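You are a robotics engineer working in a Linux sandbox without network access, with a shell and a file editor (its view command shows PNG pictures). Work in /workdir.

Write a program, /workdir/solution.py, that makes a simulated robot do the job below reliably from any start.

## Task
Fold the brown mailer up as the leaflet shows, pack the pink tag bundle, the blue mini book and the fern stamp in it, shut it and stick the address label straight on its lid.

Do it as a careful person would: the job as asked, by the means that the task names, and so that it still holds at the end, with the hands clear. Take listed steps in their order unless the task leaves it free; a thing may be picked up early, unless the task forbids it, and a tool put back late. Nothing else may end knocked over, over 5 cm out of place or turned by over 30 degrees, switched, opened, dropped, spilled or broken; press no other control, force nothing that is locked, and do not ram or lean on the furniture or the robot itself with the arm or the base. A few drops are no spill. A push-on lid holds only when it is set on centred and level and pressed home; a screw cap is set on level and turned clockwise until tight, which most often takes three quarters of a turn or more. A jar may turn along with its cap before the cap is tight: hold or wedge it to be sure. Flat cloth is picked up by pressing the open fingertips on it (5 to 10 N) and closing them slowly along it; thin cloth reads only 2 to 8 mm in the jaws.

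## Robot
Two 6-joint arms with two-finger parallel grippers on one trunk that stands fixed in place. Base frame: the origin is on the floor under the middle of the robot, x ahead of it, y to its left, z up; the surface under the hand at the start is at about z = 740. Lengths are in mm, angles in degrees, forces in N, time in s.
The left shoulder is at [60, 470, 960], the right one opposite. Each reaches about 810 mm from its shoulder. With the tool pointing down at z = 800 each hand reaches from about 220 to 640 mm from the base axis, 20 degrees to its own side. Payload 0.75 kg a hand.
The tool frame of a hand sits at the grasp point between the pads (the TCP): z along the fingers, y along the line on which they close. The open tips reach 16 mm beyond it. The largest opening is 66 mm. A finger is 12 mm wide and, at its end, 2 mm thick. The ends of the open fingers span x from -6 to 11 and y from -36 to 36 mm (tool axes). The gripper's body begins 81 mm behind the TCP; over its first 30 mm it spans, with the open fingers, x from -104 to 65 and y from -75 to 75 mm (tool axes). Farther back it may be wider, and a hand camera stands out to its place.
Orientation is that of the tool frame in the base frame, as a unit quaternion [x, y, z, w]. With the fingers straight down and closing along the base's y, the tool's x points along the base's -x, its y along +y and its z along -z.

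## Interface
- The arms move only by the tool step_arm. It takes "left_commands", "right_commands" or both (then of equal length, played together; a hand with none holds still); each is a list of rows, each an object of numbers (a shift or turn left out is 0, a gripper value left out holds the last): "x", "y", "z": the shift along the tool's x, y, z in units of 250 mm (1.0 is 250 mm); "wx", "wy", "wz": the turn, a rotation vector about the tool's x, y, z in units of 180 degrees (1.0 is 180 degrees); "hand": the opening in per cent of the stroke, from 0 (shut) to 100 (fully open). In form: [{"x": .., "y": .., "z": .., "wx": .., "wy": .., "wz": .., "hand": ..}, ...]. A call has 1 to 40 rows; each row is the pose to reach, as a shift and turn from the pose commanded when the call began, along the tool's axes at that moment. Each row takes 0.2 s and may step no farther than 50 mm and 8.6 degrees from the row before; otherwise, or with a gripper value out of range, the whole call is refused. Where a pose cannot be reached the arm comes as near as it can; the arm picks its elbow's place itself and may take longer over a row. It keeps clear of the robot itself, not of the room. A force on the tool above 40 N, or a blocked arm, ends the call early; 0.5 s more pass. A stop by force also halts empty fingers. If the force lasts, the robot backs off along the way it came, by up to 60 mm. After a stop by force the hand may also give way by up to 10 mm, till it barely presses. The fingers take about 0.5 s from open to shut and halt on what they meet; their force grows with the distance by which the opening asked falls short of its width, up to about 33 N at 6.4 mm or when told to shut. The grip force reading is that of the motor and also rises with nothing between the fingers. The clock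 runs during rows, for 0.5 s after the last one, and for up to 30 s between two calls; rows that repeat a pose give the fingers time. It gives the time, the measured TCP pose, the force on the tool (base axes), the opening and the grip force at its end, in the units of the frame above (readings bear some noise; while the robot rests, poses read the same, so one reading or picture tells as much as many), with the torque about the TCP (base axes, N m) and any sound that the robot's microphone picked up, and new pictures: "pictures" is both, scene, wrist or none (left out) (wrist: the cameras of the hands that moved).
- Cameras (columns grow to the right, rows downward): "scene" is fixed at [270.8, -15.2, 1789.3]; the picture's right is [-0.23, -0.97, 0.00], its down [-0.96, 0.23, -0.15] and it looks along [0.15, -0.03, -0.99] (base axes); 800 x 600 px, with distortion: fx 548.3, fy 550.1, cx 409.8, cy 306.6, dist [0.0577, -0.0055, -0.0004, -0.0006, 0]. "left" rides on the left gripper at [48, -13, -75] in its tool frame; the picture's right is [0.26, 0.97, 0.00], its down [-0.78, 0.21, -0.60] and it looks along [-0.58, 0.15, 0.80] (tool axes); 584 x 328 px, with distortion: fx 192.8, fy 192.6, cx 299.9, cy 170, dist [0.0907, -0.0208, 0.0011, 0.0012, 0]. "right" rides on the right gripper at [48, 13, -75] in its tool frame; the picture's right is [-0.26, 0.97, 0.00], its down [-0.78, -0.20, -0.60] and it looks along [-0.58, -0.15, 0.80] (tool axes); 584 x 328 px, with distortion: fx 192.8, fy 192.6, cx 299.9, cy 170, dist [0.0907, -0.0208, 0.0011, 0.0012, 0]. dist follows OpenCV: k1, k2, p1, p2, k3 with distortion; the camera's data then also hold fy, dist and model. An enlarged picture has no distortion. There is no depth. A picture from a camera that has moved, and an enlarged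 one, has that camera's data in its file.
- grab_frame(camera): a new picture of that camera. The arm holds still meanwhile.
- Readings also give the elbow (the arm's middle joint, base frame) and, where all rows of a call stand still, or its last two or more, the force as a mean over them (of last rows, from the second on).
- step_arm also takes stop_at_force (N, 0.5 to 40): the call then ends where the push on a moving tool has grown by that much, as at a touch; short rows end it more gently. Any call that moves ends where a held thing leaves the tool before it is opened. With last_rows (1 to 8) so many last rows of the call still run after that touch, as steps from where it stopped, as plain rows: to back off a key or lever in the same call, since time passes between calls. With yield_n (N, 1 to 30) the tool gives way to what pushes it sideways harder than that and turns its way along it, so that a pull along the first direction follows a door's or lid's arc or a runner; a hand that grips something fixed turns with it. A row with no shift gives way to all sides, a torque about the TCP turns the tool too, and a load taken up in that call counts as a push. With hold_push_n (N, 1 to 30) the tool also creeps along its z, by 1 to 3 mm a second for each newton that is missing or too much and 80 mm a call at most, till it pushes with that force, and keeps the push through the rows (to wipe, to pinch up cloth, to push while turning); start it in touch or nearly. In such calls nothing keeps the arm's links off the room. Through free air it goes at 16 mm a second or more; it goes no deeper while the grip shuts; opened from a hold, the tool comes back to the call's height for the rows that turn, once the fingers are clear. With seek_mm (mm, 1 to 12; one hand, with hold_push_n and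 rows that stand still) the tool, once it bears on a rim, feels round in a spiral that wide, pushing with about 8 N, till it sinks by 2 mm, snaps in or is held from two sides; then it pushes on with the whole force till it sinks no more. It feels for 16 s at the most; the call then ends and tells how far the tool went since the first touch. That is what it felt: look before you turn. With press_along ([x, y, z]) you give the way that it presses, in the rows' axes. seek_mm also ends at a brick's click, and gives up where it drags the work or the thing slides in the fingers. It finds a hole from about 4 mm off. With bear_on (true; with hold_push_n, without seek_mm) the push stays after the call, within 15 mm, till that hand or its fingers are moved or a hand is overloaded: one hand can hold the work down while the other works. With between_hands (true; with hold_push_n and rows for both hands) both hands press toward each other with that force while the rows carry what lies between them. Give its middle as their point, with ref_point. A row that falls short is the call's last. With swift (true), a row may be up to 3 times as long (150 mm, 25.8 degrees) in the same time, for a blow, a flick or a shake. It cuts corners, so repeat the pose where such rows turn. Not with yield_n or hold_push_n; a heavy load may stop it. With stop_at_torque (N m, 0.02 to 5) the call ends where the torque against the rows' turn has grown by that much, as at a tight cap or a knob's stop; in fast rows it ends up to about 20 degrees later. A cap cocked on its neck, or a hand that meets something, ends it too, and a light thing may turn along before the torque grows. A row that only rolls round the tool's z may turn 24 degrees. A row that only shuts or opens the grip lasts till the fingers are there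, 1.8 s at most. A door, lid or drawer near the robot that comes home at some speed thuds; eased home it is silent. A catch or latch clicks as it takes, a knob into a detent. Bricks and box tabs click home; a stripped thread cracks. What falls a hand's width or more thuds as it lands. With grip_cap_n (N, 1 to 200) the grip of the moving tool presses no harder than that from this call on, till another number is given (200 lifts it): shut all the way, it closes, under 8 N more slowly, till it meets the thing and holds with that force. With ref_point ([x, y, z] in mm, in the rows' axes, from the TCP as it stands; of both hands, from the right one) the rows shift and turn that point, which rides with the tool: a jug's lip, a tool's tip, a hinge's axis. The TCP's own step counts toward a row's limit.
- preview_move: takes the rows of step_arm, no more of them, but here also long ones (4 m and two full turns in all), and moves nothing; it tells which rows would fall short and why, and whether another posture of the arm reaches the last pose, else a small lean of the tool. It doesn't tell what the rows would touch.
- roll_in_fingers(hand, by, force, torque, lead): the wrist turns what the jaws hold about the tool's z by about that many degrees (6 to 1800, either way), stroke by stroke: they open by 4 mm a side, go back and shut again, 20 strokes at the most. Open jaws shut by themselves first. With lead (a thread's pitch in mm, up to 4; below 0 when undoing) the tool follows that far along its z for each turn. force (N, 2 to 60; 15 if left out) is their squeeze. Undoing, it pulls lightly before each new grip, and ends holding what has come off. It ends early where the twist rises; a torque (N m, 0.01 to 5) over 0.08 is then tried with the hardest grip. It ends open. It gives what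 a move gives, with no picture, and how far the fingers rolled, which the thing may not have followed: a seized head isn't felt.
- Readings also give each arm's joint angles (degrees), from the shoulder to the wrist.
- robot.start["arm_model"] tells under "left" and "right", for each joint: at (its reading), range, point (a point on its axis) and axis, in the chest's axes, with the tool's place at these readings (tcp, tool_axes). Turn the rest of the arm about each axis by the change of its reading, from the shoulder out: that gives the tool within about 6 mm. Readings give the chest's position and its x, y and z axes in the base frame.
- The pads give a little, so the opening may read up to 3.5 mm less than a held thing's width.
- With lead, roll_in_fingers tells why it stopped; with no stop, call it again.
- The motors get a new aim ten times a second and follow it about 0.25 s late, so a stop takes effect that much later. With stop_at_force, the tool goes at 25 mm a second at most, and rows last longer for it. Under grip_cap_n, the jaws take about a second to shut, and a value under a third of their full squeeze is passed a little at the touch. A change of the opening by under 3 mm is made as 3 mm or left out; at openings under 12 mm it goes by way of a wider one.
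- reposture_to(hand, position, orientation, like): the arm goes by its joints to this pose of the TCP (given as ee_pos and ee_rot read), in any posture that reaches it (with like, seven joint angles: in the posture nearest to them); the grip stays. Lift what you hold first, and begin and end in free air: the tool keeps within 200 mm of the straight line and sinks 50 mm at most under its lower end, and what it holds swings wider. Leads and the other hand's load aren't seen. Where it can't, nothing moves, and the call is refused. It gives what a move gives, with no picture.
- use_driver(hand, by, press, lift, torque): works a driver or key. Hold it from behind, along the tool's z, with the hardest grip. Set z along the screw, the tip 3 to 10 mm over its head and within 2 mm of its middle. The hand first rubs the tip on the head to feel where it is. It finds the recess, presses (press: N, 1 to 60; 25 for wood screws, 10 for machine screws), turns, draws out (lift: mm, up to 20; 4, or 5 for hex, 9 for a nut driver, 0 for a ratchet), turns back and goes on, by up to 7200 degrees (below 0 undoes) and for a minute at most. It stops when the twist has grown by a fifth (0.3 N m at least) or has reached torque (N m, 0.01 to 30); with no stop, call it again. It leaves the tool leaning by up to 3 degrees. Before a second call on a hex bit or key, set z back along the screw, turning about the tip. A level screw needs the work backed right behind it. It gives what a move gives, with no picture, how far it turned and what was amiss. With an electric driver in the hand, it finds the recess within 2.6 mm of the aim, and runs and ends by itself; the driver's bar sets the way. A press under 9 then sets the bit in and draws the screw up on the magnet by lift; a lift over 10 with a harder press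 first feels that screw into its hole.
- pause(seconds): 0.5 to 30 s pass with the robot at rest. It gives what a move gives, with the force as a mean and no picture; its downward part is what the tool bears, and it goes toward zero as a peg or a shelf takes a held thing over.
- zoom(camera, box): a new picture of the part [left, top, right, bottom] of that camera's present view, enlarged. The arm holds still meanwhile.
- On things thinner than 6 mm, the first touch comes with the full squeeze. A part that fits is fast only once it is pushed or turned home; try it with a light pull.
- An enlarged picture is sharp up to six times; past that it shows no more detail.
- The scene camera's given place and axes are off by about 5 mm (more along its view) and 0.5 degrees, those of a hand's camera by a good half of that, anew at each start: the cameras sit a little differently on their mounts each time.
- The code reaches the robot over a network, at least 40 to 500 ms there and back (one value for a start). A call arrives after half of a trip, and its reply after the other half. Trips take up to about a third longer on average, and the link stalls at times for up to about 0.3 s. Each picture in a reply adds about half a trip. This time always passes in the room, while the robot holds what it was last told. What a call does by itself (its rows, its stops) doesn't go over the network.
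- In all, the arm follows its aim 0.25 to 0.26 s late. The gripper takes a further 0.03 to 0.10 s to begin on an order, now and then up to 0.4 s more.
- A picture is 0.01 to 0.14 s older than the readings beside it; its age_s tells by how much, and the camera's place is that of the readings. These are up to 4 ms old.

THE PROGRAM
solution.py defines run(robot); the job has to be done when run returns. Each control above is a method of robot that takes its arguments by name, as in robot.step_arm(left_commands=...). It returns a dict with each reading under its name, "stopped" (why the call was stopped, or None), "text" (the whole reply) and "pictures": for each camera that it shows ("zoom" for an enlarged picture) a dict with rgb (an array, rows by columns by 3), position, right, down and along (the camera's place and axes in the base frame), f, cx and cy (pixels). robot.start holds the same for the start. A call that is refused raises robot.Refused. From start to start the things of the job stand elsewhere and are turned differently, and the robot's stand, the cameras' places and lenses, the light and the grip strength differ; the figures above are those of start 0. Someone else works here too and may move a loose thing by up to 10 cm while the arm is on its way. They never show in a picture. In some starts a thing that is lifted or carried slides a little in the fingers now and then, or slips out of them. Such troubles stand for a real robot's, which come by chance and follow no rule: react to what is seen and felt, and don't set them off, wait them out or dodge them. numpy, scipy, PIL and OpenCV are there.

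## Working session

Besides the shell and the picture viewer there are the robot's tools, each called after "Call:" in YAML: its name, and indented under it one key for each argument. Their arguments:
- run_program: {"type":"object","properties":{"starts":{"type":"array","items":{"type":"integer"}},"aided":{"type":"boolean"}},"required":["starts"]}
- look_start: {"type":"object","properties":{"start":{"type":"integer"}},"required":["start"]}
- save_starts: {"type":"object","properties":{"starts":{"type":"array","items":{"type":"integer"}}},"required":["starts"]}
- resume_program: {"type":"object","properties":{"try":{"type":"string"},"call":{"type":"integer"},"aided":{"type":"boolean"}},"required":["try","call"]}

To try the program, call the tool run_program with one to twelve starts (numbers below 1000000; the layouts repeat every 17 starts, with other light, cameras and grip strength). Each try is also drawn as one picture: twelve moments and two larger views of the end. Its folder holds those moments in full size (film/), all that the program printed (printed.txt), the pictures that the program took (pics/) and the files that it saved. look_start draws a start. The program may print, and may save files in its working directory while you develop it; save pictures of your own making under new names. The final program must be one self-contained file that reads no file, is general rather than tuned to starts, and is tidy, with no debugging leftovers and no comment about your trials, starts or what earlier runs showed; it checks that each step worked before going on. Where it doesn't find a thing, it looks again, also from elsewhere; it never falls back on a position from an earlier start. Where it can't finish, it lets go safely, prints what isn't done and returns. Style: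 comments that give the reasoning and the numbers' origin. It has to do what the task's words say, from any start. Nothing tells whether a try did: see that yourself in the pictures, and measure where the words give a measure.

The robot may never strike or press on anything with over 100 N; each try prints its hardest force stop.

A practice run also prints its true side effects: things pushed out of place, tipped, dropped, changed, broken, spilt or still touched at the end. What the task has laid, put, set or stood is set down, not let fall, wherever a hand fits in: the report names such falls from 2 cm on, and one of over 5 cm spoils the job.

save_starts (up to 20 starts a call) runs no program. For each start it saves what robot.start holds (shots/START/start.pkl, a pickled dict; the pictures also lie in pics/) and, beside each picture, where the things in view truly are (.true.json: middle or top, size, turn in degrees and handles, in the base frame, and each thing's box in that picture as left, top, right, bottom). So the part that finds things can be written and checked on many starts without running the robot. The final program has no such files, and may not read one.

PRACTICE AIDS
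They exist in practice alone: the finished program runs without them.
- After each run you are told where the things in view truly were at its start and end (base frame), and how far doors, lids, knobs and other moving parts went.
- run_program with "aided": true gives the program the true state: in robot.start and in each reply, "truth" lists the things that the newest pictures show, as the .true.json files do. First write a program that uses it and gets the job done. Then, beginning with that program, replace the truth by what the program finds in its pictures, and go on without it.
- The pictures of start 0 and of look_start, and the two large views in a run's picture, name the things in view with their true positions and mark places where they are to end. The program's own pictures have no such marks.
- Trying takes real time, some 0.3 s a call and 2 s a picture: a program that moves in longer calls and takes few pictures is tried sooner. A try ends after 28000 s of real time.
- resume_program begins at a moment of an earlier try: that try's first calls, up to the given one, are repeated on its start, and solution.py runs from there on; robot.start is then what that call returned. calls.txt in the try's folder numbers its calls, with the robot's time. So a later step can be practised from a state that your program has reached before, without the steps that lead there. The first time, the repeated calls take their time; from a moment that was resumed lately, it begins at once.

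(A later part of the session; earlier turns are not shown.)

```bash
cd /workdir; cat src/j_pack* dev.py
```

```text
# ---------------------------------------------------------------- packing and shutting
def pack(b, name):
    """Lay one thing in the middle of the box, on top of those that are there."""
    arm = b.left
    b.release(arm)
    thing = find_item(b, name)

    def hand(heading):
        """Leaning by 8 degrees keeps the camera clear of the open lid."""
        return pointing(heading, 82, 180)

    def way_in():
        level = CARD + sum(ITEMS[done][2] for done in b.packed)
        return [(b.mailer.at(4, v, w), hand(b.mailer.yaw)) for v, w in ((190, 130), (0, 115), (0, level + 13), (0, level + 5))]

    def way_up(flip):
        return [(thing.centre + (w - thing.size[2] / 2) * Z, hand(thing.yaw + flip)) for w in (120, 30, 5)]
    rating, q, flip = max(((*arm.posture_for(way_up(flip) + way_up(flip)[:1] + way_in()), flip) for flip in (0, 180)),
                          key=lambda option: option[0])
    if rating < -2:
        raise Failed('the %s is out of reach' % name)
    b.repose(arm, q)
    b.duty[arm], arm.opening = 'working', min(100, (thing.size[1] + 20) / (2 * JAW))
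    b.move({arm: [(way_up(flip)[0][0] - 50 * Z,)]})
    seen = check_item(b, arm, name, thing)
    seen.yaw = thing.yaw + wrap(seen.yaw - thing.yaw, 180)
    thing = b.things[name] = seen
    above, near, down = way_up(flip)
    b.move({arm: [near]})
    b.settle(arm)
    b.move({arm: [down]}, step=8)
    b.settle(arm)
    b.grip(arm, 8)

    def held():
        # The pads give by up to 3.5 mm.
        if not -5 < arm.width - thing.size[1] < 4:
            raise Failed('the %s is not between the jaws' % name)
    held()
    arm.carrying = True
    b.move({arm: [above] + way_in()[:1]}, step=20)
    held()
    b.look()
    _, over, near, down = way_in()
    b.move({arm: [over]}, step=20)
    b.settle(arm)
    held()
    b.move({arm: [near]}, step=12)
    b.settle(arm)
    b.move({arm: [down, (None, None, None, -2 * Z), ()]}, step=4)
    held()
    arm.carrying = False
    b.ungrip(arm, (thing.size[1] + 10) / (2 * JAW))
    b.leave(arm, over[0], way_in()[0][0])
    b.look()
    b.packed.append(name)
    del b.things[name]


def fold_flap(b):
    """Crease the tuck flap no further than tucking needs: its spring is what holds the lid shut."""
    arm = b.left
    b.clamp(b.right, Mailer(*HOME) if b.mailer.apart(Mailer(*HOME)) > 15 else None)

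    def grip(a, flip, opening=0, back=0):
        R, t = b.panel('flap', {'flap': a})
        z = vec(-sind(15), -cosd(15), 0)
        return R @ (vec(300, 62, CARD / 2) - back * z) + t, R @ axes(z, flip * Z), opening
    start, top = b.mailer.folds['flap'], 112
    flip = max((1, -1), key=lambda flip: arm.posture_for(
        [grip(start, flip, back=90)] + [grip(a, flip) for a in (start, 55, top)])[0])
    b.enter(arm, [grip(start, flip, back=90)] + [grip(a, flip) for a in (start, 55, top, 62)], 60)
    b.move({arm: [grip(start, flip, 60, back) for back in (90, 30, 0)]})
    b.settle(arm)
    b.move({arm: [grip(start, flip, opening) for opening in (40, 20, 0, 0, 0)]})
    if not 0.8 < arm.width < 7:
        raise Failed('the flap is not between the jaws')
    b.move({arm: [grip(a, flip) for a in np.linspace(start, top, 13)[1:]]}, step=12)
    b.settle(arm)
    b.move({arm: [grip(a, flip) for a in np.linspace(top - 10, 62, 5)]}, step=12)
    b.ungrip(arm, 40)
    b.leave(arm, grip(62, flip, back=90)[0])
    b.look({'flap': 60, 'lid': b.mailer.folds['lid']})


def fold_wing(b, arm):
    """Push a wing round with one finger, then squeeze it flat on the lid so that it stays past square."""
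    name = named('wing', arm)
    b.clamp(b.other(arm))
    lid, t = b.panel('lid', {})
    R = lid @ axes(vec(-sind(25), -arm.sign * cosd(25), 0), Z)
    R = R @ turn(180 * Z) if R[2, 0] > 0 else R

    def behind(a, out=0, push=False):
        """The front finger behind the wing; while pushing it leads by what the lid and the arm give."""
        r = np.interp(a, (0, 60, 90, 140), (52, 54, 50, 45))
        lead, force = np.interp(a, (-15, 15, 60, 100), (0, 7, 7, 0)), np.interp(a, (-15, 15, 140), (0, 0.8, 1.2))
        point = vec(194, arm.sign * (81.7 + r * cosd(a) + out), CARD / 2 + r * sind(a) + push * lead - 100 * JAW)
        return lid @ point + t, R, 100, push * force * lid @ vec(0, -arm.sign * sind(a), cosd(a))
    start = min(b.mailer.folds[name], 90) - 15
    sweep = [behind(a, push=True) for a in np.linspace(start, 135, 11)[1:]]
    b.enter(arm, sweep, 100)
    b.move({arm: [behind(start, 70), behind(start)]})
    b.settle(arm)
    b.move({arm: sweep}, step=10)
    flat = lid @ vec(194, arm.sign * 42, 1.5 * CARD) + t
    b.move({arm: [(flat, R, 30, FREE), (flat, R, 0), (), ()]}, step=6, grip_cap_n=6)
    b.wait(3)
    if not 4 < arm.width < 14:
        raise Failed('wing and lid are not between the jaws')
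    b.ungrip(arm, 30)
    b.move({arm: [behind(135), behind(110), behind(90), behind(90, 70)]}, step=12)
    b.leave(arm)
    b.look({name: 100, 'lid': b.mailer.folds['lid']})


def shut_lid(b):
    """One hand spans lid and flap, swings them down and tucks the flap in behind the front wall."""
    arm = b.right
    b.steady(b.left)

    def on_lid(a, r, off=0):
        return b.mailer.copy({'lid': a}).point('lid', 255 - r, -25, -off)

    def span(rear, front, tilt):
        d = (rear - front) @ b.mailer.R
        R = b.mailer.R @ turn(Y * np.degrees(np.arctan2(-d[2], d[0]))) @ pointing(90, tilt)
        return (rear + front) / 2, R, min(100, np.linalg.norm(d) / (2 * JAW))

    def both(a, flap, r, off=0, tilt=66):
        """One fingertip on the lid, r from the flap's crease, and one on the flap."""
        return span(on_lid(a, r, off), b.mailer.copy({'lid': a, 'flap': flap}).point('flap', 295, -25, 0), tilt)

    def lid_only(a, r):
        return span(on_lid(a, r), on_lid(a, r) - b.mailer.R @ vec(66, 0, 6), 66)
    start = b.mailer.folds['lid']
    swing = [both(a, 86 + a / 5, 12 + a * a / 90) for a in (10, 25, 40, 48) if a > start + 4]
    # The open lid is at the end of the arm's reach, and leaning toward the shoulder gains some.
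    first = arm.choose([both(start, 86 + start / 5, 12 + max(start, 0) ** 2 / 90, 8, tilt) for tilt in (66, 60, 54, 48)],
                       lambda pose: [(pose[0] + 42 * Z, pose[1]), pose])
    b.enter(arm, [(first[0] + 42 * Z, first[1]), first, *swing, both(66, 120, 40), lid_only(90, 25)], first[2])
    b.move({arm: [(b.at(arm, 20, 200, 235),), (first[0] + 42 * Z,)]})
    b.settle(arm)
    b.move({arm: [first] + swing}, step=8)
    b.settle(arm)
    # The flap must be at 106 degrees as it passes the front wall; the jaws' play takes up the rest.
    tuck = [both(50, 108, 40), both(50, 124, 38), ()] + [both(a, 124, 38) for a in (55, 60, 66)]
    b.move({arm: tuck + [both(66, 100, 40), lid_only(67, 38)]}, step=5)
    b.look({'lid': 67, 'flap': 105})
    if b.mailer.point('flap', 320, 0) @ b.mailer.R[:, 0] < b.mailer.point('front', -134, 0) @ b.mailer.R[:, 0]:
        raise Failed('the flap is outside the front wall')
    b.move({arm: [lid_only(72, 35), lid_only(80, 30), lid_only(88, 25)]}, step=5)
    b.move({arm: [(*lid_only(90, 25), -8 * Z), (), ()]}, step=3)
    b.leave(arm, lid_only(90, 25)[0] + 100 * Z)
    b.release(b.left)
    b.look({'lid': 91, 'flap': 88})


def shut_box(b):
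    b.until(lambda: b.mailer.folds['flap'] > 45, lambda: fold_flap(b))
    for arm in b.arms:
        b.until(lambda: b.mailer.folds[named('wing', arm)] > 88, lambda: fold_wing(b, arm))
    b.release(*b.arms)
    b.look()
    b.until(lambda: b.mailer.folds['lid'] > 86, lambda: shut_lid(b))


# ---------------------------------------------------------------- the label
def label_hand(heading, slope, swivel, roll):
    """Jaws on the faces of a label that slopes down along its length; the fingers come in askew by swivel."""
    R = pointing(heading, slope, roll)
    return turn(R[:, 1] * np.sign(R[2, 1]) * swivel) @ R


def stick_label(b):
    """Peel the label off the feeder by its free end, and roll it down on the lid from the far end on."""
    arm, other = b.right, b.left
    label = find_label(b)
    length, bite = label.size[0] - 11, 11 - label.size[0] / 2

    def on_lid(u, w):
        return b.mailer.at(u, LABEL_PLACE, 75 + w)

    def poses(style):
        R, placing = label_hand(label.yaw, 30, *style), label_hand(b.mailer.yaw, 38, *style)
        grip = label.at(bite, 0)
        return [(grip - 50 * R[:, 2] + 90 * Z, R), (label.at(bite - 45, 0), R), (grip, R), (grip + 110 * Z, R),
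                (on_lid(-14, 95), placing), (on_lid(bite, 7), placing), (on_lid(-60, 9), placing)]
    style = max(((swivel, roll) for swivel in (35, 22, 48) for roll in (90, -90)),
                key=lambda style: round(arm.posture_for(poses(style))[0]))
    b.swing(arm, *poses(style)[0], poses(style)[1:])
    b.duty[arm], arm.opening = 'working', 45
    b.move({arm: [poses(style)[1]]})
    b.settle(arm)
    label = b.things['label'] = check_label(b, arm, label)
    _, before, grip, _, over, _, _ = poses(style)
    b.move({arm: [before, grip]}, step=8)
    b.settle(arm)
    b.move({arm: [(grip[0] + 4 * Z,)]})
    b.grip(arm, 10)
    # 63 mm of the label stick to the liner; the part that is free is kept straight, at 33 degrees.
    b.move({arm: [(label.at(-18 + min(k, 63) - (16 + k) * cosd(33), 0) + (16 + k) * sind(33) * Z,)
                  for k in (5, 10, 20, 30, 45, 63, 75, 90)]}, step=4)
    b.look()
    b.move({arm: [(arm.pose(arm.aim)[0] + 45 * Z,), (on_lid(-14, 95), label_hand(b.mailer.yaw, 38, *style))]}, step=15)
    b.settle(arm)
    shift, skew = label_in_hand(b, arm, label_hand(b.mailer.yaw, 38, *style))
    R = label_hand(b.mailer.yaw - skew, 38, *style)
    for slope in (46, 38, 28, 16, 5):
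        b.move({arm: [(on_lid(46 - length * cosd(min(slope, 38)), length * sind(slope)) - shift, R)]}, step=4)
        b.settle(arm)
    # The other hand holds the label down while the finger slides out from under the glue.
    R = b.aim(other, -90, 60)
    b.press({other: (on_lid(22, 0), R)}, 5)
    b.ungrip(arm, 15)
    b.move({arm: [(on_lid(u, 9) - shift,) for u in (-40, -50, -60)]}, step=3)
    b.move({arm: [(on_lid(-66, 55),), (b.mailer.at(-50, -150, 150),)]})
    b.duty[arm], b.duty[other] = 'away', 'lid'
    b.stuck = True


def smooth_label(b):
    """Press the label down all over, two spots at a time, from the middle outward."""
    arm = b.left
    b.release(arm)
    b.look()
    R = b.aim(arm, -90, 66)
    b.enter(arm, [(b.mailer.at(0, LABEL_PLACE, 80), R)], 0)
    b.move({arm: [(b.mailer.at(0, LABEL_PLACE, 130),)]})
    for v in (0, 21, -21):
        for u, opening in ((0, 40), (7, 100), (-7, 100)):
            spot = b.mailer.at(u, LABEL_PLACE + v, 76)
            b.move({arm: [(spot + 10 * Z, R, opening)]}, step=10)
            b.move({arm: [(spot,), (None, None, None, -6 * Z), (), (None, None, None, FREE), (spot + 10 * Z,)]}, step=4)
    b.leave(arm, arm.pose()[0] + 60 * Z)


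def run(robot):
    b = Bench(robot)
    steps = [('finding the things', survey), ('folding the mailer', fold_box),
             *[('packing the ' + name, lambda b, name=name: b.until(lambda: name in b.packed, lambda: pack(b, name), 6))
               for name in ITEMS],
             ('shutting the mailer', shut_box),
             ('sticking the label on', lambda b: b.until(lambda: b.stuck, lambda: stick_label(b))),
             ('smoothing the label', smooth_label)]
    for i, (_, step) in enumerate(steps):
        try:
            step(b)
        except (Failed, robot.Refused) as trouble:
            print('Stopped: %s. Not done: %s.' % (trouble, ', '.join(what for what, _ in steps[i:])))
            b.let_go()
            return
    print('The mailer is folded, packed, shut and labelled.')

# ---- dev helpers
import pickle,base64,os,io,traceback,time,sys
np.set_printoptions(precision=1, suppress=True, linewidth=220)
PEEK=True; STATE=None; TRUTH=True; STOP_AT=None; MOCKED=False; CAP=6
class Spy:
    def __init__(s,r): s.r=r; s.start=r.start; s.Refused=r.Refused; s.n=0; s.truth={}; s.t=0; s.pics=[]; s.count=0; s.all=[]
    def __getattr__(s,name):
        f=getattr(s.r,name)
        def g(**k):
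            r=f(**k); s.n+=1; s.t=r.get('t',s.t)
            if name in('zoom','grab_frame'): s.truth.update({t['name']:t for t in r.get('truth') or []}); s.pics.append(s.n)
            for p in r.get('pictures',{}).values(): p['idx']=s.count; s.count+=1
            for l in r['text'].split('\n'):
                if name in('step_arm','reposture_to') and not l.startswith(('t:','left_','right_','chest','left joints','right joints','taken')) and l and not MOCKED: print('  NOTE',s.n,l[:200])
            return r
        return g
def part_name(t):
    w=t['name'].split()[2:]; s={'left':' L','right':' R'}.get(w[0],''); w=' '.join(w[1:] if s else w)
    return {'front wall':'front','back wall':'back','tuck flap':'flap','lid wing':'wing','outer wall':'outer','wall top':'top','inner wall':'inner'}.get(w,w)+s
def centre_of(n):
    o=np.array(PANELS[n][3],float); return (o.min(0)+o.max(0))/2
def true_state(T,guess):
    m=T.get('brown mailer')
    if m is None: return None,set()
    parts={part_name(t):t for t in T.values() if 'now' in t and t['name'].startswith('brown')}
    M=Mailer(m['centre'][0],m['centre'][1],wrap(m['yaw']+90),{**guess,**{n:t['now'] for n,t in parts.items()}})
    free=set()
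    for n in parts:
        p=PANELS[n][0]
        while p!='bottom': free.add(p); p=PANELS[p][0]
    free=sorted(free-set(parts))
    if free:
        from scipy.optimize import least_squares
        f=lambda x:np.concatenate([M.copy(dict(zip(free,x))).point(n,*centre_of(n))-vec(*t['centre']) for n,t in parts.items()]+[0.02*(x-[M.folds[n] for n in free])])
        M.folds.update(zip(free,least_squares(f,[M.folds[n] for n in free]).x))
    M.tilt=m.get('tilt',0)
    return M,set(parts)|set(free)
def mine(b,p):
    c,off=b.OFF; return turn(Z*off[2])@(vec(*p)-c)+c+vec(off[0],off[1],0)
def short(M,known=NAMES,skip=True):
    return ' '.join('%s=%.0f%s'%(n.replace('front','F').replace('back','B').replace('ear','e').replace('inner','i').replace('outer','o').replace('top','t').replace('wing','w').replace(' ',''),M.folds[n],'?'*(n not in known)) for n in NAMES if abs(M.folds[n])>1.5)+' @%.0f,%.0f,%.1f'%(M.x,M.y,M.yaw)
def caller():
    f=sys._getframe(1); out=[]
    while f:
        n=f.f_code.co_name
        if n not in('track','look','<lambda>','until','run','real_run','wrapped','<module>','<listcomp>','<genexpr>') and n in globals() or n in('moved','hold','clamp','steady','slide'): out.append(n)
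        f=f.f_back
    return '<'.join(out[:3])
def record(b,kind,shots,**more):
    if MOCKED: return
    d=dict(kind=kind,shots=[(s.idx,s.arm and s.arm.side,s.arm and s.q) for s in shots],scene_error=b.scene_error,
           arms={a.side:dict(offsets=a.offsets,mount=a.mount,q=a.q,duty=b.duty[a],width=a.width) for a in b.arms},truth=dict(b.link.truth),OFF=getattr(b,'OFF',None),**more)
    with open('look_%04d.pkl'%b.link.n,'wb') as f: pickle.dump(d,f)
real_shot=Shot.__init__; TAKEN=[]
def shot_init(s,picture,arm=None):
    real_shot(s,picture,arm); s.idx=picture.get('idx'); TAKEN.append((s.idx,arm and arm.side,arm and arm.q))
Shot.__init__=shot_init
def plain(M): return M and (M.x,M.y,M.yaw,dict(M.folds))
real_shots=Bench.shots
def spy_shots(b,points):
    b.link.truth.clear(); b.taken=real_shots(b,points); return b.taken
Bench.shots=spy_shots
real_track=globals().get('track')
def track(b,mailer,loose):
    if MOCKED: b.shots(mailer.outline()); return mailer
    t0=time.process_time(); seen=None
    if real_track:
        try: seen=real_track(b,mailer,loose)
        except Failed as e:
            print('  track failed',e)
            if not TRUTH: record(b,'track',b.taken,prior=plain(mailer),loose=loose,true=None,known=set(),where=caller()); raise
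    else: b.shots(mailer.outline())
    shots=b.taken; pics=list(b.link.pics); dt=time.process_time()-t0
    T,known=true_state(b.link.truth,(seen or mailer).folds)
    if TRUTH and (T is None or set(loose[:4])-known):
        for c in('scene','left','right'): b.link.grab_frame(camera=c)
        T,known=true_state(b.link.truth,(seen or mailer).folds)
    b.link.pics=pics; tilt=0
    if T and hasattr(b,'OFF'): tilt=T.tilt; T=Mailer(*mine(b,(T.x,T.y,0))[:2],T.yaw+b.OFF[1][2],T.folds)
    record(b,'track',shots,prior=plain(mailer),loose=loose,true=plain(T),known=known,where=caller(),seen=plain(seen))
    line='%d %ds %s: %s'%(b.link.n,b.link.t,caller(),short(T,known) if T else short(seen or mailer))+(' tilt %d'%tilt if tilt else '')
    if T and seen:
        bad={n:round(seen.folds[n]-T.folds[n]) for n in known if abs(seen.folds[n]-T.folds[n])>(4 if n[:3] not in('top','inn') else 15)}
        line+=' | err %.1f %.1f %.1f %s'%(seen.x-T.x,seen.y-T.y,seen.yaw-T.yaw,bad or '')
    print(line)
    return (T or seen or mailer) if TRUTH else seen
def true_thing(b,name,size):
    t=b.link.truth.get(name)
    if t: return Thing(mine(b,t['centre']),t['yaw']+b.OFF[1][2]+90*(t['size'][1]>t['size'][0]),size)
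def wrap_finder(fname,tname,size):
    real=globals().get(fname)
    def wrapped(b,*a):
        name=tname(*a); b.link.truth.clear(); n0=len(TAKEN); seen=None; arm=a[0] if a and isinstance(a[0],Arm) else None
        if real and not MOCKED:
            try: seen=real(b,*a)
            except Failed as e:
                print('  %s failed'%fname,e)
                if not TRUTH: raise
        elif arm: close_up(b,arm,a[-1].corners(25))
        else:
            for h in b.arms: b.watch(h)
            shoot(b)
        T=hasattr(b,'OFF') and true_thing(b,name,size(*a))
        if not T and TRUTH:
            for c in('scene','left','right'): b.link.grab_frame(camera=c)
            T=true_thing(b,name,size(*a))
        if not MOCKED:
            with open('look_%04d.pkl'%b.link.n,'wb') as f: pickle.dump(dict(kind=fname,name=name,shots=TAKEN[n0:],scene_error=b.scene_error,arm=arm and arm.side,arms={h.side:dict(offsets=h.offsets,mount=h.mount,q=h.q) for h in b.arms},truth=dict(b.link.truth),OFF=getattr(b,'OFF',None),mailer=plain(b.mailer)),f)
            print(b.link.n,fname,name,T and (T.centre.round(),round(T.yaw)),seen and (('err',seen.centre-T.centre,round(wrap(seen.yaw-T.yaw,180),1)) if T else (seen.centre.round(),round(seen.yaw))))
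        if not TRUTH: return seen
        T=T or seen or (a[-1] if arm else None)
        if not T: raise Failed('no truth for '+name)
        if name=='address label':
            T.yaw=wrap(T.yaw,180); b.things['label']=T; b.things['feeder']=Thing(T.at(38,0,-37),T.yaw,FEEDER_SIZE)
        else: b.things[name]=T
        return T
    globals()[fname]=wrapped
wrap_finder('find_item',lambda n:n,lambda n:ITEMS[n]); wrap_finder('check_item',lambda a,n,t:n,lambda a,n,t:ITEMS[n])
wrap_finder('find_label',lambda:'address label',lambda:LABEL_SIZE); wrap_finder('check_label',lambda a,t:'address label',lambda a,t:LABEL_SIZE)
if 'label_in_hand' not in globals():
    def label_in_hand(b,arm,R):
        b.link.truth.clear(); tip=arm.pose()[0]; pts=np.array([tip+vec(u,v,w) for u in(-20,90) for v in(-45,45) for w in(-70,10)])
        shots=[close_up(b,a,pts) for a in(None,*b.arms)]; record(b,'label',shots,mailer=plain(b.mailer)); MOCKED or print('label in hand',b.link.truth.get('address label'),tip)
        return np.zeros(3),0
real_measure=measure_robot
def measure_robot(b):
    if MOCKED:
        b.link.grab_frame(camera='scene'); b.mailer=true_state(b.link.truth,{})[0]; park(b,*b.arms)
    else: real_measure(b)
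    T=true_state(b.link.truth,{})[0]
    if T: b.OFF=vec(T.x,T.y,0),vec(b.mailer.x-T.x,b.mailer.y-T.y,b.mailer.yaw-T.yaw)
    MOCKED or print('survey',short(b.mailer),T and b.OFF[1],b.left.offsets,b.right.offsets)
class Pk(pickle.Pickler):
    def persistent_id(s,o): return o.__name__ if isinstance(o,type) and o.__module__==Arm.__module__ else None
class Unpk(pickle.Unpickler):
    def persistent_load(s,n): return globals()[n]
def save(b):
    if MOCKED: return
    d={k:v for k,v in b.__dict__.items() if k not in('link','reply','taken','cameras')}
    cams={a:{**s.__dict__,'tint':None,'given':{**s.given.__dict__,'rgb':s.given.rgb.shape}} for a,s in b.cameras.items()}
    with open('ck_%04d.pkl'%b.link.n,'wb') as f: Pk(f).dump((d,cams,b.link.n))
real_until=Bench.until
def until(b,done,step,*a,**k):
    def logged():
        if b.mailer: save(b)
        if STOP_AT and STOP_AT(b): end(); raise SystemExit
        try: step()
        except Failed:
            print('  FAILED at',b.link.n,'>'.join('%s:%d'%(f.name,f.lineno) for f in traceback.extract_tb(sys.exc_info()[2])[1:] if f.name!='<lambda>'))
            if MOCKED: raise SystemExit
            raise
    if a and CAP: a=(min(a[0],CAP),)
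    return real_until(b,done,logged,*a,**k)
Bench.until=until
def peek(b,tag):
    if MOCKED: return
    b.link.truth.clear(); pics=list(b.link.pics)
    for c in('scene','left','right'): b.link.grab_frame(camera=c)
    T,known=true_state(b.link.truth,{})
    if T: print('  %d peek %s'%(b.link.n,tag),short(Mailer(*mine(b,(T.x,T.y,0))[:2],T.yaw+b.OFF[1][2],T.folds),known),'tilt',T.tilt)
real_wait=Robot.wait
def wait(b,seconds):
    real_wait(b,seconds)
    if PEEK and seconds>10 and sys._getframe(1).f_code.co_name!='fold_ear': peek(b,'dwell')
Robot.wait=wait
real_move=Robot.move
def move(b,paths,*a,**k):
    try: return real_move(b,paths,*a,**k)
    finally:
        if not MOCKED and b.mailer:
            f=sys._getframe(1)
            if PEEK and f.f_code.co_name=='hook' and len(next(iter(paths.values())))>15: peek(b,'hook %s'%[round(x) for x in next(iter(paths)).miss()])
            with open('trace.txt','a') as o: o.write('%d %s:%d '%(b.link.n,f.f_code.co_name,f.f_lineno)+' | '.join('%s tip %s miss %s F %s w %.1f'%(h.side[0],b.mailer.local(h.pose()[0]).round(),h.miss()@b.mailer.R,(h.force@b.mailer.R).round(),h.width) for h in paths)+'\n')
Robot.move=move
real_grip=Bench.grip
def grip(b,arm,force):
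    real_grip(b,arm,force)
    if MOCKED: arm.width=next((s[1] for n,s in ITEMS.items() if n not in b.packed),0) if force==8 else 2.2
    else: print('  %d grip %.1f miss %s'%(b.link.n,arm.width,arm.miss()))
Bench.grip=grip
real_init=Bench.__init__
def init(b,link):
    if STATE is None: return real_init(b,link)
    d,cams,n=Unpk(io.BytesIO(base64.b64decode(STATE))).load(); b.__dict__.update(d); b.link=link; link.n=n; b.reply=link.start; b.cameras={}
    for a,s in cams.items():
        v=object.__new__(View); v.__dict__.update(s['given']); v.rgb=np.zeros(v.rgb,np.uint8); c=b.cameras[a]=object.__new__(Shot); c.__dict__.update(s); c.given=v
Bench.__init__=init
def end(): print("\n"*(0 if MOCKED else 4000))
real_run=run
def run(robot):
    try: real_run(Spy(robot))
    except SystemExit: return
    except Exception: print('CRASH',traceback.format_exc()[-900:])
    end()
```

```bash
cd /workdir; cat mk.sh p.sh g.py v.py x1.py ed.py; cat mock.py | head -80; ls runs | tail -12; nproc; free -g
```

```text
# sh mk.sh [extra.py|-] [run call]
cat src/*.py dev.py > solution.py
if [ -n "$1" ] && [ "$1" != - ]; then cat $1 >> solution.py; fi
if [ -n "$2" ]; then f=$(ls runs/$2*/ck_$(printf %04d $3).pkl | tail -1); echo "STATE='$(base64 -w0 $f)'" >> solution.py; echo $f; fi
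python3 -m py_compile solution.py
d=$(ls -d runs/${1}* | tail -1); echo $d; grep -v '^$' $d/printed.txt | cut -c1-${2:-260}
# usage: g.py run pattern cols scale [start [end [step]]]
import sys,glob
from util import *
run=sorted(glob.glob('runs/'+(sys.argv[1] if sys.argv[1]!='last' else '')+'*'))[-1]
fs=sorted(glob.glob(f'{run}/pics/{sys.argv[2]}.png'))
a=[int(x) for x in sys.argv[5:]]+[None]*3
fs=fs[a[0]:a[1]:a[2]]
print(run,len(fs))
grid(fs,int(sys.argv[3]),'view/g.png',float(sys.argv[4]))
import glob,pickle,json,sys,time,os
exec(''.join(open(f).read() for f in sorted(glob.glob('src/*.py'))))
from util import grid,loadpic
np.set_printoptions(precision=1,suppress=True,linewidth=200)
class Run:
    def __init__(s,name):
        s.dir=glob.glob('runs/'+name)[0]; s.k=int(s.dir.split('start')[1]); s.looks=sorted(glob.glob(s.dir+'/look_*.pkl'))
        s.files=sorted(glob.glob(s.dir+'/pics/*.png'),key=lambda f:(int(f.split('/')[-1].split('_')[0]),f))
        st=pickle.load(open(f'shots/{s.k%17}/start.pkl','rb'))
        if os.path.exists(f'shots/{s.k}/start.pkl'): st=pickle.load(open(f'shots/{s.k}/start.pkl','rb'))
        s.start=st; s.arms={h:Arm(h,st) for h in('left','right')}; d=pickle.load(open(s.looks[-1],'rb')); s.se=d['scene_error']; s.OFF=d['OFF']
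        for h,a in s.arms.items(): a.offsets,a.mount=d['arms'][h]['offsets'],d['arms'][h]['mount']
    def shot(s,name,side=None,q=None):
        p=loadpic((s.files[name][:-4]) if isinstance(name,int) else s.dir+'/pics/'+name)
        if side is None and isinstance(name,str) and name.split('_')[1] in s.arms: side=name.split('_')[1]
        if not side: return Shot(p)
        a=s.arms[side]
        if q is None:
            p0=s.start['pictures'][side]; tcp,R=a.tool; off=R.T@(p0['position']-tcp); Q=R.T@np.column_stack([p0['right'],p0['down'],p0['along']])
            R=Rot.from_matrix(np.column_stack([p['right'],p['down'],p['along']])@Q.T).as_matrix(); o=a.offsets; a.offsets=o*0
            q=max(a.postures(p['position']-R@off+R@TIP,R),key=lambda q:q[4]); a.offsets=o
        a.q=q; return Shot(p,a)
def draw(view,M,scale=1,extra=()):
    im=cv2.resize(view.rgb[:,:,::-1],None,fx=scale,fy=scale,interpolation=cv2.INTER_CUBIC).copy()
    for Mk,c in ([(M,(0,255,255))] if isinstance(M,Mailer) else M):
        fr=Mk.frames(); P=rim_points(fr,view.eye,np.arange(len(RIM_PANEL)))[0]; first,s=Mk.hits(view.eye,P)
        for p in view.pixel(P[(s>0.985)&((P-view.eye)@view.R[:,2]>10)]): cv2.circle(im,tuple(int(x) for x in (p+.5)*scale),1,c,-1)
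    for P in extra: cv2.circle(im,tuple(int(x) for x in (view.pixel(P)+.5)*scale),3,(0,0,255),1)
    return im
real_swing=Robot.swing
def swing(s,arm,tip,R,later=()):
    rating,q=arm.posture_for([(tip,R),*later])
    if rating<3:
        print('rating',round(rating,1),arm.side,caller(),short(s.mailer) if s.mailer else '')
        if rating<0:
          for q in arm.postures(tip,R):
            print('  from',q.round())
            for k in range(len(later)):
                r=arm.room(q,later[:k+1]); qq=q
                for p in later[:k+1]:
                    for part in (.25,.5,.75,1):
                        a,Ra=arm.pose(qq); qq2=arm.solve(a+(p[0]-a)*part,turn(turn_of(p[1]@Ra.T)*part)@Ra,qq)
                        if qq2 is None: break
                        qq=qq2
                print('    ',k,round(r),qq.round())
    return real_swing(s,arm,tip,R,later)
Robot.swing=swing
real_best=Bench.best_place
def best(s,*a,**k):
    m=real_best(s,*a,**k); print('place',a[:3],m.x,m.y); return m
Bench.best_place=best
real_plan=Robot.plan
def plan(s,*a):
    try: return real_plan(s,*a)
    except Failed as e: print(e); raise
Robot.plan=plan
def sub(f,a,b):
    f='src/'+f+'.py' if '.' not in f else f
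    s=open(f).read(); assert s.count(a)==1,(f,a,s.count(a)); open(f,'w').write(s.replace(a,b))
"""kinematic stand-in: python3 mock.py start  (runs solution.py; checks row limits, reach; renders a crude picture)"""
import sys,pickle,json,copy,numpy as np,cv2
G={'__name__':'__main__'}; exec(compile(open('solution.py').read(),'solution.py','exec'),G); globals().update({k:v for k,v in G.items() if k[0]!='_'})
class Refused(Exception): pass
G['STIFFNESS']*=1e6; G['MOCKED']=True
def hand_pts(w):
    P=[]
    for z in (-81,-111): P+=[(x,y,z) for x in(-22,22) for y in(-75,-37,0,37,75)]+[(x,y,z) for x in(-104,-60,65) for y in(-28,28)]
    P+=[(x,y,-200) for x in(-35,35) for y in(-35,35)]
    for sg in(1,-1): P+=[(x,sg*(w/2+y),z) for x,y,z in((-17,25,-46),(36,25,-46),(-10,14,-15),(22,14,-15))]
    return np.array(P,float)
WARN={}
def warn(k,v,n):
    if k not in WARN or n>WARN[k]+3: print('MOCK call',n,G['caller'](),k,v)
    WARN[k]=n
class Mock:
    Refused=Refused
    def __init__(s,k):
        s.start=pickle.load(open(f'shots/{k}/start.pkl','rb')); T=json.load(open(f'shots/{k}/pics/000_scene.true.json'))
        if isinstance(T,dict): T=[v for v in T.values() if isinstance(v,list)][0]
        for c in('left','right'): T+=json.load(open(f'shots/{k}/pics/000_{c}.true.json'))['things']
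        s.start['truth']=s.truth=T; s.things={t['name']:t for t in T}; s.t=0; s.n=0; s.n0=0
        s.arms={h:Arm(h,s.start) for h in('left','right')}; s.mount={}
        for h,a in s.arms.items():
            a.w=66; p=s.start['pictures'][h]; tcp,R=a.tool
            s.mount[h]=(R.T@(p['position']-tcp),R.T@np.column_stack([p['right'],p['down'],p['along']])); a.aim=a.q
    def adopt(s,bot,more):
        for a in bot.arms:
            b=s.arms[a.side]; b.q=a.q.copy(); b.told=a.told; b.aim=b.solve(a.told[0]+a.told[1]@TIP,a.told[1],a.q)
        s.n0=bot.link.n
        if 'M' in more: s.M=more['M']
    def pic(s,c):
        p=dict(s.start['pictures'][c])
        if c!='scene':
            a=s.arms[c]; tcp,R=a.chain(a.q)[2:]; p['position']=tcp+R@s.mount[c][0]; p['right'],p['down'],p['along']=(R@s.mount[c][1]).T
        return p
    def reply(s,cams=()):
        r={'t':round(s.t,1),'stopped':None,'text':'t: 0','pictures':{c:s.pic(c) for c in cams},'truth':s.truth}; s.n+=1
        for h,a in s.arms.items():
            p,R=a.chain(a.q)[2:]
            r.update({h+'_ee_pos':p,h+'_ee_rot':Rot.from_matrix(R).as_quat(),h+'_joint angles':np.insert(a.q,2,0),h+'_gripper_width':a.w,h+'_contact_force':[0,0,0],h+'_grasp_force':0,h+'_mean force':[0,0,0]})
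        return r
    def land(s,a,p,R,like):
        q=a.solve(p+R@TIP,R,like)
        if q is None or a.margin(q)<-3: raise Refused('unreachable %s %s'%(a.side,p))
        if np.abs(q-a.aim).max()>25 and like is a.aim: print('MOCK: joint jump',a.side,(q-a.aim).round())
        P=p+hand_pts(a.w)@R.T; n=s.n+s.n0+1
        if abs(q[4])<9: warn(a.side+' singular',q.round(),n)
        if a.margin(q)<4: warn(a.side+' limit',q.round(),n)
        m=(P[:,0]<190)&(P[:,2]<840)
        if m.any(): warn(a.side+' platform',P[m][0].round(),n)
        if P[:-16,2].min()<762: warn(a.side+' low',P[P[:,2].argmin()].round(),n)
        a.P=P
        lab=s.things.get('address label')
        if lab:
            L=Thing(lab['centre'],wrap(lab['yaw']+90,180),LABEL_SIZE); F=Thing(L.at(38,0),L.yaw,FEEDER_SIZE); Q=np.vstack([P,p+R@TIP]); Q=Q[Q[:,2]<820]
            if len(Q) and F.gap(Q)<5: warn(a.side+' feeder',round(F.gap(Q)),n)
        for nm in ITEMS:
            t=s.things.get(nm); Q=np.vstack([P]+[p+R@(TIP+sg*a.w/2*Y) for sg in(1,-1)]); Q=Q[Q[:,2]<762]
            if t and len(Q) and s.floor(a)<20 and Thing(t['centre'],t['yaw'],t['size']).gap(Q)<8: warn(a.side+' '+nm,round(Thing(t['centre'],t['yaw'],t['size']).gap(Q)),n)
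        for o in s.arms.values():
            if o is not a and hasattr(o,'P') and np.linalg.norm(P[:,None]-o.P,axis=2).min()<13: warn('hands near',np.linalg.norm(P[:,None]-o.P,axis=2).min().round(),n)
        d=q-a.aim; a.way=np.where(abs(d)>1e-3,np.sign(d),a.way); a.aim=q; a.told=(p,R); sag,band=a.lag(q); a.q=np.clip(a.q,q+sag-band,q+sag+band)
    def floor(s,a):
        f=sys._getframe()
        while f:
            n=f.f_code.co_name
            if n=='pack': return f.f_locals['thing'].size[1]
            if n in('fold_wing','roll_strip'): return 9
            f=f.f_back
        return 2.2
    def step_arm(s,pictures=None,**k):
        for h,a in s.arms.items():
            rows=k.get(h+'_commands')
            if not rows: continue
            assert 1<=len(rows)<=40; p0,R0=a.told
            for r in rows:
                p=p0+R0@vec(r['x'],r['y'],r['z'])*250; R=R0@turn(vec(r['wx'],r['wy'],r['wz'])*180)
                if np.linalg.norm(p-a.told[0])>50 or np.linalg.norm(turn_of(R@a.told[1].T))>8.6: raise Refused('row too long %s %s'%(p-a.told[0],turn_of(R@a.told[1].T)))
                s.land(a,p,R,a.aim); a.w=max(r['hand']*.66,s.floor(a))
048_start11
048_start9
049_start0
049_start11
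049_start4
049_start9
050_start0
050_start11
050_start2
050_start4
050_start7
050_start9
2
               total        used        free      shared  buff/cache   available
Mem:               3           0           3           0           0           3
Swap:              0           0           0
```

```bash
cd /workdir; cat k.py; ls old; grep -v NOTE runs/050_start4/printed.txt | grep -v '^$' | cut -c1-200 | head -80
```

```text
exec(open('t5.py').read().split("if __name__")[0])
np.set_printoptions(precision=0,suppress=True,linewidth=200)
st=pickle.load(open('shots/16/start.pkl','rb')); L,Rr=Arm('left',st),Arm('right',st)
def hand_cloud(w):
    P={}
    g=lambda *r:np.stack(np.meshgrid(*[np.linspace(a,b,max(2,int((b-a)/9)+1)) for a,b in r]),-1).reshape(-1,3)
    P['rail']=g((-22,22),(-75,75),(-111,-81)); P['knob']=np.vstack([g((-104,-50),(-25,25),(-111,-81)),g((-50,0),(-12,12),(-111,-81))])
    P['cam']=g((22,65),(-35,35),(-111,-70)); P['base']=g((-35,35),(-38,38),(-230,-111))
    F=[]
    for sg in(1,-1):
        for d in range(24,98,6):
            e=min(d,62); F+=[(x,sg*(w/2+y),16-d) for x in np.linspace(-4-.21*e,8+.4*e,4) for y in(.087*d,min(23,2+.47*e))]
    P['finger']=np.array(F); return P
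EDT={}
for i,n in enumerate(NAMES): EDT[n]=cv2.distanceTransform((FLAT!=i).astype(np.uint8),cv2.DIST_L2,5)/2
def clear(tip,R,opening,M,skip=(),lim=10):
    out={}; Rs,ts=M.frames()
    for part,P in hand_cloud(opening*.66).items():
        W=tip+(P-TIP)@R.T
        for i,n in enumerate(NAMES):
            if part=='finger' and n in skip: continue
            l=(W-ts[i])@Rs[i]; d=np.hypot(EDT[n][flat_cell(l[:,0],l[:,1])],np.maximum(0,abs(l[:,2]-1.5)-1.5)).min()
            if d<lim: out[part+'>'+n]=round(d)
        d=np.hypot(np.maximum(0,W[:,0]-185),np.maximum(0,W[:,2]-833)).min()
        if d<15: out[part+'>platform']=round(d)
    return out
def follow(arm,poses):
    res=[]
    for q in arm.postures(*poses[0][:2]):
        qs=[q]
        for p in poses[1:]:
            q=arm.solve(p[0],p[1],q)
            if q is None: break
            qs.append(q)
        else:
            qs=np.array(qs); res.append('margin %.0f j5 %.0f..%.0f j4 %.0f..%.0f j6 %.0f..%.0f elbow %.0f'%(min(map(arm.margin,qs)),qs[:,4].min(),qs[:,4].max(),qs[:,3].min(),qs[:,3].max(),qs[:,5].min(),qs[:,5].max(),qs[:,2].min()))
    return res
_HC={}
def fast(tip,R,opening,fr,names,skip=()):
    """least clearance of the hand (fingers ignored for panels in skip) -> (value, what)"""
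    if opening not in _HC:
        H=hand_cloud(opening*.66); _HC[opening]=(np.vstack(list(H.values()))-TIP,np.concatenate([[k]*len(v) for k,v in H.items()]))
    P,lab=_HC[opening]; W=tip+P@R.T; best=(99,'')
    for n in names:
        i=NAMES.index(n); l=(W-fr[1][i])@fr[0][i]; d=np.hypot(EDT[n][flat_cell(l[:,0],l[:,1])],np.maximum(0,abs(l[:,2]-1.5)-1.5))
        if n in skip: d=np.where(lab=='finger',d*4,d)
        j=d.argmin(); best=min(best,(d[j],lab[j]+'>'+n))
    d=np.hypot(np.maximum(0,W[:,0]-185),np.maximum(0,W[:,2]-833))-12; best=min(best,(d.min(),'platform'))
    d=W[:,2]-743; best=min(best,(d.min(),'table'))
    return best
dev.py
e1.py
e10.py
e11.py
e12.py
e13.py
e14.py
e15.py
e16.py
e17.py
e18.py
e19.py
e2.py
e20.py
e21.py
e22.py
e23.py
e24.py
e25.py
e26.py
e27.py
e3.py
e4.py
e5.py
e6.py
e7.py
e8.py
e9.py
exp_lib.py
fitarm.py
kin0.py
lib0.py
lib1.py
mk.sh
mock.py
src_1
survey  @299,-64,12.3 [-2.5 -1.4 -0.7] [ 1.6  0.4 -0.5 -2.  -1.   0.6] [-2.3 -0.2  0.2  4.4  2.5 -0.9]
73 find_item pink tag bundle (array([425., 303., 748.]), -70) None
74 find_item blue mini book (array([549., 282., 748.]), 20) None
75 find_item fern stamp (array([309., 276., 748.]), -54) None
76 find_label address label (array([ 355., -448.,  815.]), -23) None
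95 124s slide<fold_box:  @394,-26,4.3
111 152s slide<fold_box:  @407,-17,0.3
117 162s moved<hold<hook:  @407,-17,0.3
  125 peek hook [14, 9, -1] F=3 @402,-18,1.3 tilt 0
135 198s hook<raise_front<fold_box: F=2 @402,-18,1.3
143 210s moved<hold<hook: F=3 @402,-18,1.3
  151 peek hook [-1, 2, -3] F=49 @396,-19,1.3 tilt 0
161 246s hook<raise_front<fold_box: F=23 @395,-19,1.3
169 258s moved<hold<raise_front: F=22 @396,-19,1.3
  180 peek dwell F=148 FeL=-31 FeR=-31 @400,-17,-0.7 tilt 0
190 307s raise_front<fold_box: F=87 FeL=-15 FeR=-15 @400,-17,-0.7
208 339s slide<fold_box: F=86 FeL=-15 FeR=-15 @333,-23,1.3
227 369s slide<fold_box: F=86 FeL=-15 FeR=-15 @326,-20,1.3
233 380s moved<hold<hook: F=86? FeL=-15? FeR=-15? @326,-20,1.3
  244 peek hook [0, 1, -1] wL=29 @322,-13,1.3 tilt 0
257 417s hook<raise_back<fold_box: F=87 FeL=-15 wL=10? FeR=-15 @322,-13,1.3
265 433s moved<hold<raise_back: F=88 FeL=-15 wL=10? FeR=-15 @322,-13,1.3
  291 peek dwell F=87 B=144 lid=-3 FeL=-15 BeL=-19 @304,-26,-5.7 tilt 0
301 516s raise_back<fold_box: F=86 B=83 FeL=-15 wL=7 FeR=-15? BeR=-7 @287,-10,-15.7
  FAILED at 301 bend_back:1173>enter:834>swing:520
the left hand cannot reach its work; letting go and looking again
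307 516s fold_box: F=86 B=83 FeL=-15 wL=7 FeR=-15? BeR=-7 @287,-10,-15.7
  FAILED at 307 bend_back:1173>enter:834>swing:520
the left hand cannot reach its work; letting go and looking again
313 516s fold_box: F=86 B=83 FeL=-15 wL=7 FeR=-15? BeR=-7 @287,-10,-15.7
  FAILED at 313 bend_back:1173>enter:834>swing:520
the left hand cannot reach its work; letting go and looking again
319 516s fold_box: F=86 B=83 FeL=-15 wL=7 FeR=-15? BeR=-7 @287,-10,-15.7
336 558s slide<fold_box: F=85 B=75 lid=-2 FeL=-15 BeL=-7 wL=7 FeR=-15? BeR=-7 tR=3 @290,-6,-11.7
354 594s slide<fold_box: F=86 B=72 FeL=-15 BeL=-7? wL=7 FeR=-15 BeR=-7 @319,-21,-0.7
362 606s moved<hold<fold_ear: F=87 B=74 FeL=-15 BeL=-7? wL=7? FeR=-15 BeR=-7 @319,-21,-0.7
371 627s nudge_ear<fold_ear<fold_box: F=87 B=73 FeL=-15? BeL=61 wL=7? FeR=-15 BeR=-7 @319,-21,-0.7
392 681s fold_ear<fold_box: F=87 B=84 FeL=-15? BeL=85 wL=7? FeR=-15 BeR=-7 @319,-21,-0.7
409 734s fold_ear<fold_box: F=88 B=84 FeL=86 BeL=85? wL=7? FeR=-15 BeR=-7 @320,-20,-0.7
415 745s moved<hold<fold_ear: F=89 B=85 FeL=86 BeL=85 wL=7? FeR=-15 BeR=-7 @320,-20,-0.7
427 773s nudge_ear<fold_ear<fold_box: F=88 B=76 FeL=86 BeL=85 wL=3 FeR=-15? BeR=60 @320,-20,-0.7
449 827s fold_ear<fold_box: F=88 B=84 FeL=85 BeL=85 wL=2 FeR=-15? BeR=85 @320,-20,-0.7
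462 876s fold_ear<fold_box: F=88 B=84 FeL=85 BeL=85 wL=2 FeR=86 BeR=85? @320,-20,-0.7
482 917s slide<fold_box: F=90 B=82 lid=-3 FeL=85? BeL=85? wL=2 FeR=86 BeR=85 @322,-59,-0.7
489 928s moved<hold<hook: F=88 B=81 FeL=85 BeL=85 wL=2? FeR=86 BeR=85 @322,-59,-0.7
  499 peek hook [-1, 3, -1] F=88 B=80 FeL=85 BeL=85 tL=15 iL=47 FeR=86 BeR=85 @320,-53,-0.7 tilt 0
509 964s hook<build_side<fold_box: F=88 B=81 lid=-3 FeL=85? BeL=85? wL=2 tL=5 iL=21 FeR=86 BeR=85 @320,-53,-0.7
517 975s moved<hold<build_side: F=88 B=80 FeL=85 BeL=85 wL=2? tL=5? iL=21? FeR=86 BeR=85 @320,-53,-0.7
536 1011s curl_strip<build_side<fold_box: F=87 B=80 FeL=85 BeL=85 wL=2? oL=50? tL=5? iL=20? FeR=86 BeR=85 @318,-51,0.3
544 1033s roll_strip<build_side<fold_box: F=87 B=80 FeL=90 BeL=90 wL=2 oL=90 tL=29 iL=92 FeR=86 BeR=85? @318,-51,0.3
555 1047s roll_strip<build_side<fold_box: F=87 B=82 FeL=89 BeL=89 wL=2 oL=88 tL=41 iL=99 FeR=85 BeR=85? @316,-45,0.3 tilt 10
565 1061s roll_strip<build_side<fold_box: F=87 B=82 FeL=89 BeL=89 wL=2 oL=88 tL=42 iL=99 FeR=85 BeR=85? @316,-41,0.3 tilt 8
576 1076s roll_strip<build_side<fold_box: F=87 B=82 FeL=89 BeL=89 wL=2 oL=87 tL=43 iL=97 FeR=85 BeR=85? @317,-37,-0.7 tilt 7
585 1089s roll_strip<build_side<fold_box: F=87 B=82 FeL=89 BeL=89 wL=2 oL=87 tL=43 iL=95 FeR=85 BeR=85? @327,-34,-0.7 tilt 4
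594 1102s roll_strip<build_side<fold_box: F=87 B=82 FeL=89 BeL=89 wL=2 oL=87 tL=43 iL=94 FeR=85 BeR=85? @341,-31,-0.7 tilt 3
604 1115s roll_strip<build_side<fold_box: F=87 B=83 FeL=89 BeL=89 wL=2 oL=87 tL=43 iL=94 FeR=85 BeR=85? @357,-28,-0.7 tilt 3
615 1130s roll_strip<build_side<fold_box: F=87 B=83 FeL=89 BeL=89 wL=2 oL=86 tL=42 iL=91 FeR=85 BeR=85? @380,-27,-0.7
  FAILED at 615 build_side:1314>roll_strip:1305
the tabs of the left wall do not click home; letting go and looking again
626 1141s fold_box: F=88 B=82 FeL=89? BeL=89? wL=2 oL=52 tL=35 iL=73 FeR=85 BeR=85? @380,-41,1.3
634 1154s moved<hold<build_side: F=87 B=82 FeL=86 BeL=85 wL=2? oL=52? tL=35? iL=73? FeR=85 BeR=84 @380,-41,1.3
  FAILED at 637 build_side:1314>roll_strip:1285>move:1768>move:513
stopped in row 28 (left hand): the force on the tool passed its limit at 40 N (the readings are from after the stop); the commanded pose is now the measured one; letting go and looking again
651 1186s fold_box: F=88 B=85 FeL=86? BeL=85? wL=3 oL=51 tL=35 iL=68 FeR=85 BeR=84? @380,-40,1.3
659 1199s moved<hold<build_side: F=87 B=85 FeL=86 BeL=85 wL=3? oL=51? tL=35? iL=68? FeR=85 BeR=84 @380,-40,1.3
  FAILED at 662 build_side:1314>roll_strip:1285>move:1768>move:513
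stopped in row 28 (left hand): the force on the tool passed its limit at 40 N (the readings are from after the stop); the commanded pose is now the measured one; letting go and looking again
676 1231s fold_box: F=88 B=85 FeL=86? BeL=85? wL=4 oL=51 tL=35 iL=69 FeR=85 BeR=84? @380,-40,1.3
683 1243s moved<hold<build_side: F=86 B=85 FeL=86 BeL=85 wL=4? oL=51? tL=35? iL=69? FeR=85 BeR=84 @380,-40,1.3
  FAILED at 686 build_side:1314>roll_strip:1285>move:1768>move:513
stopped in row 28 (left hand): the force on the tool passed its limit at 40 N (the readings are from after the stop); the commanded pose is now the measured one; letting go and looking again
700 1275s fold_box: F=88 B=92 lid=-2 FeL=89 BeL=85? wL=4 oL=86 tL=57 iL=69? FeR=85 BeR=84 @380,-39,1.3
Stopped: stopped in row 28 (left hand): the force on the tool passed its limit at 40 N (the readings are from after the stop); the commanded pose is now the measured one. Not done: folding the mailer,
```

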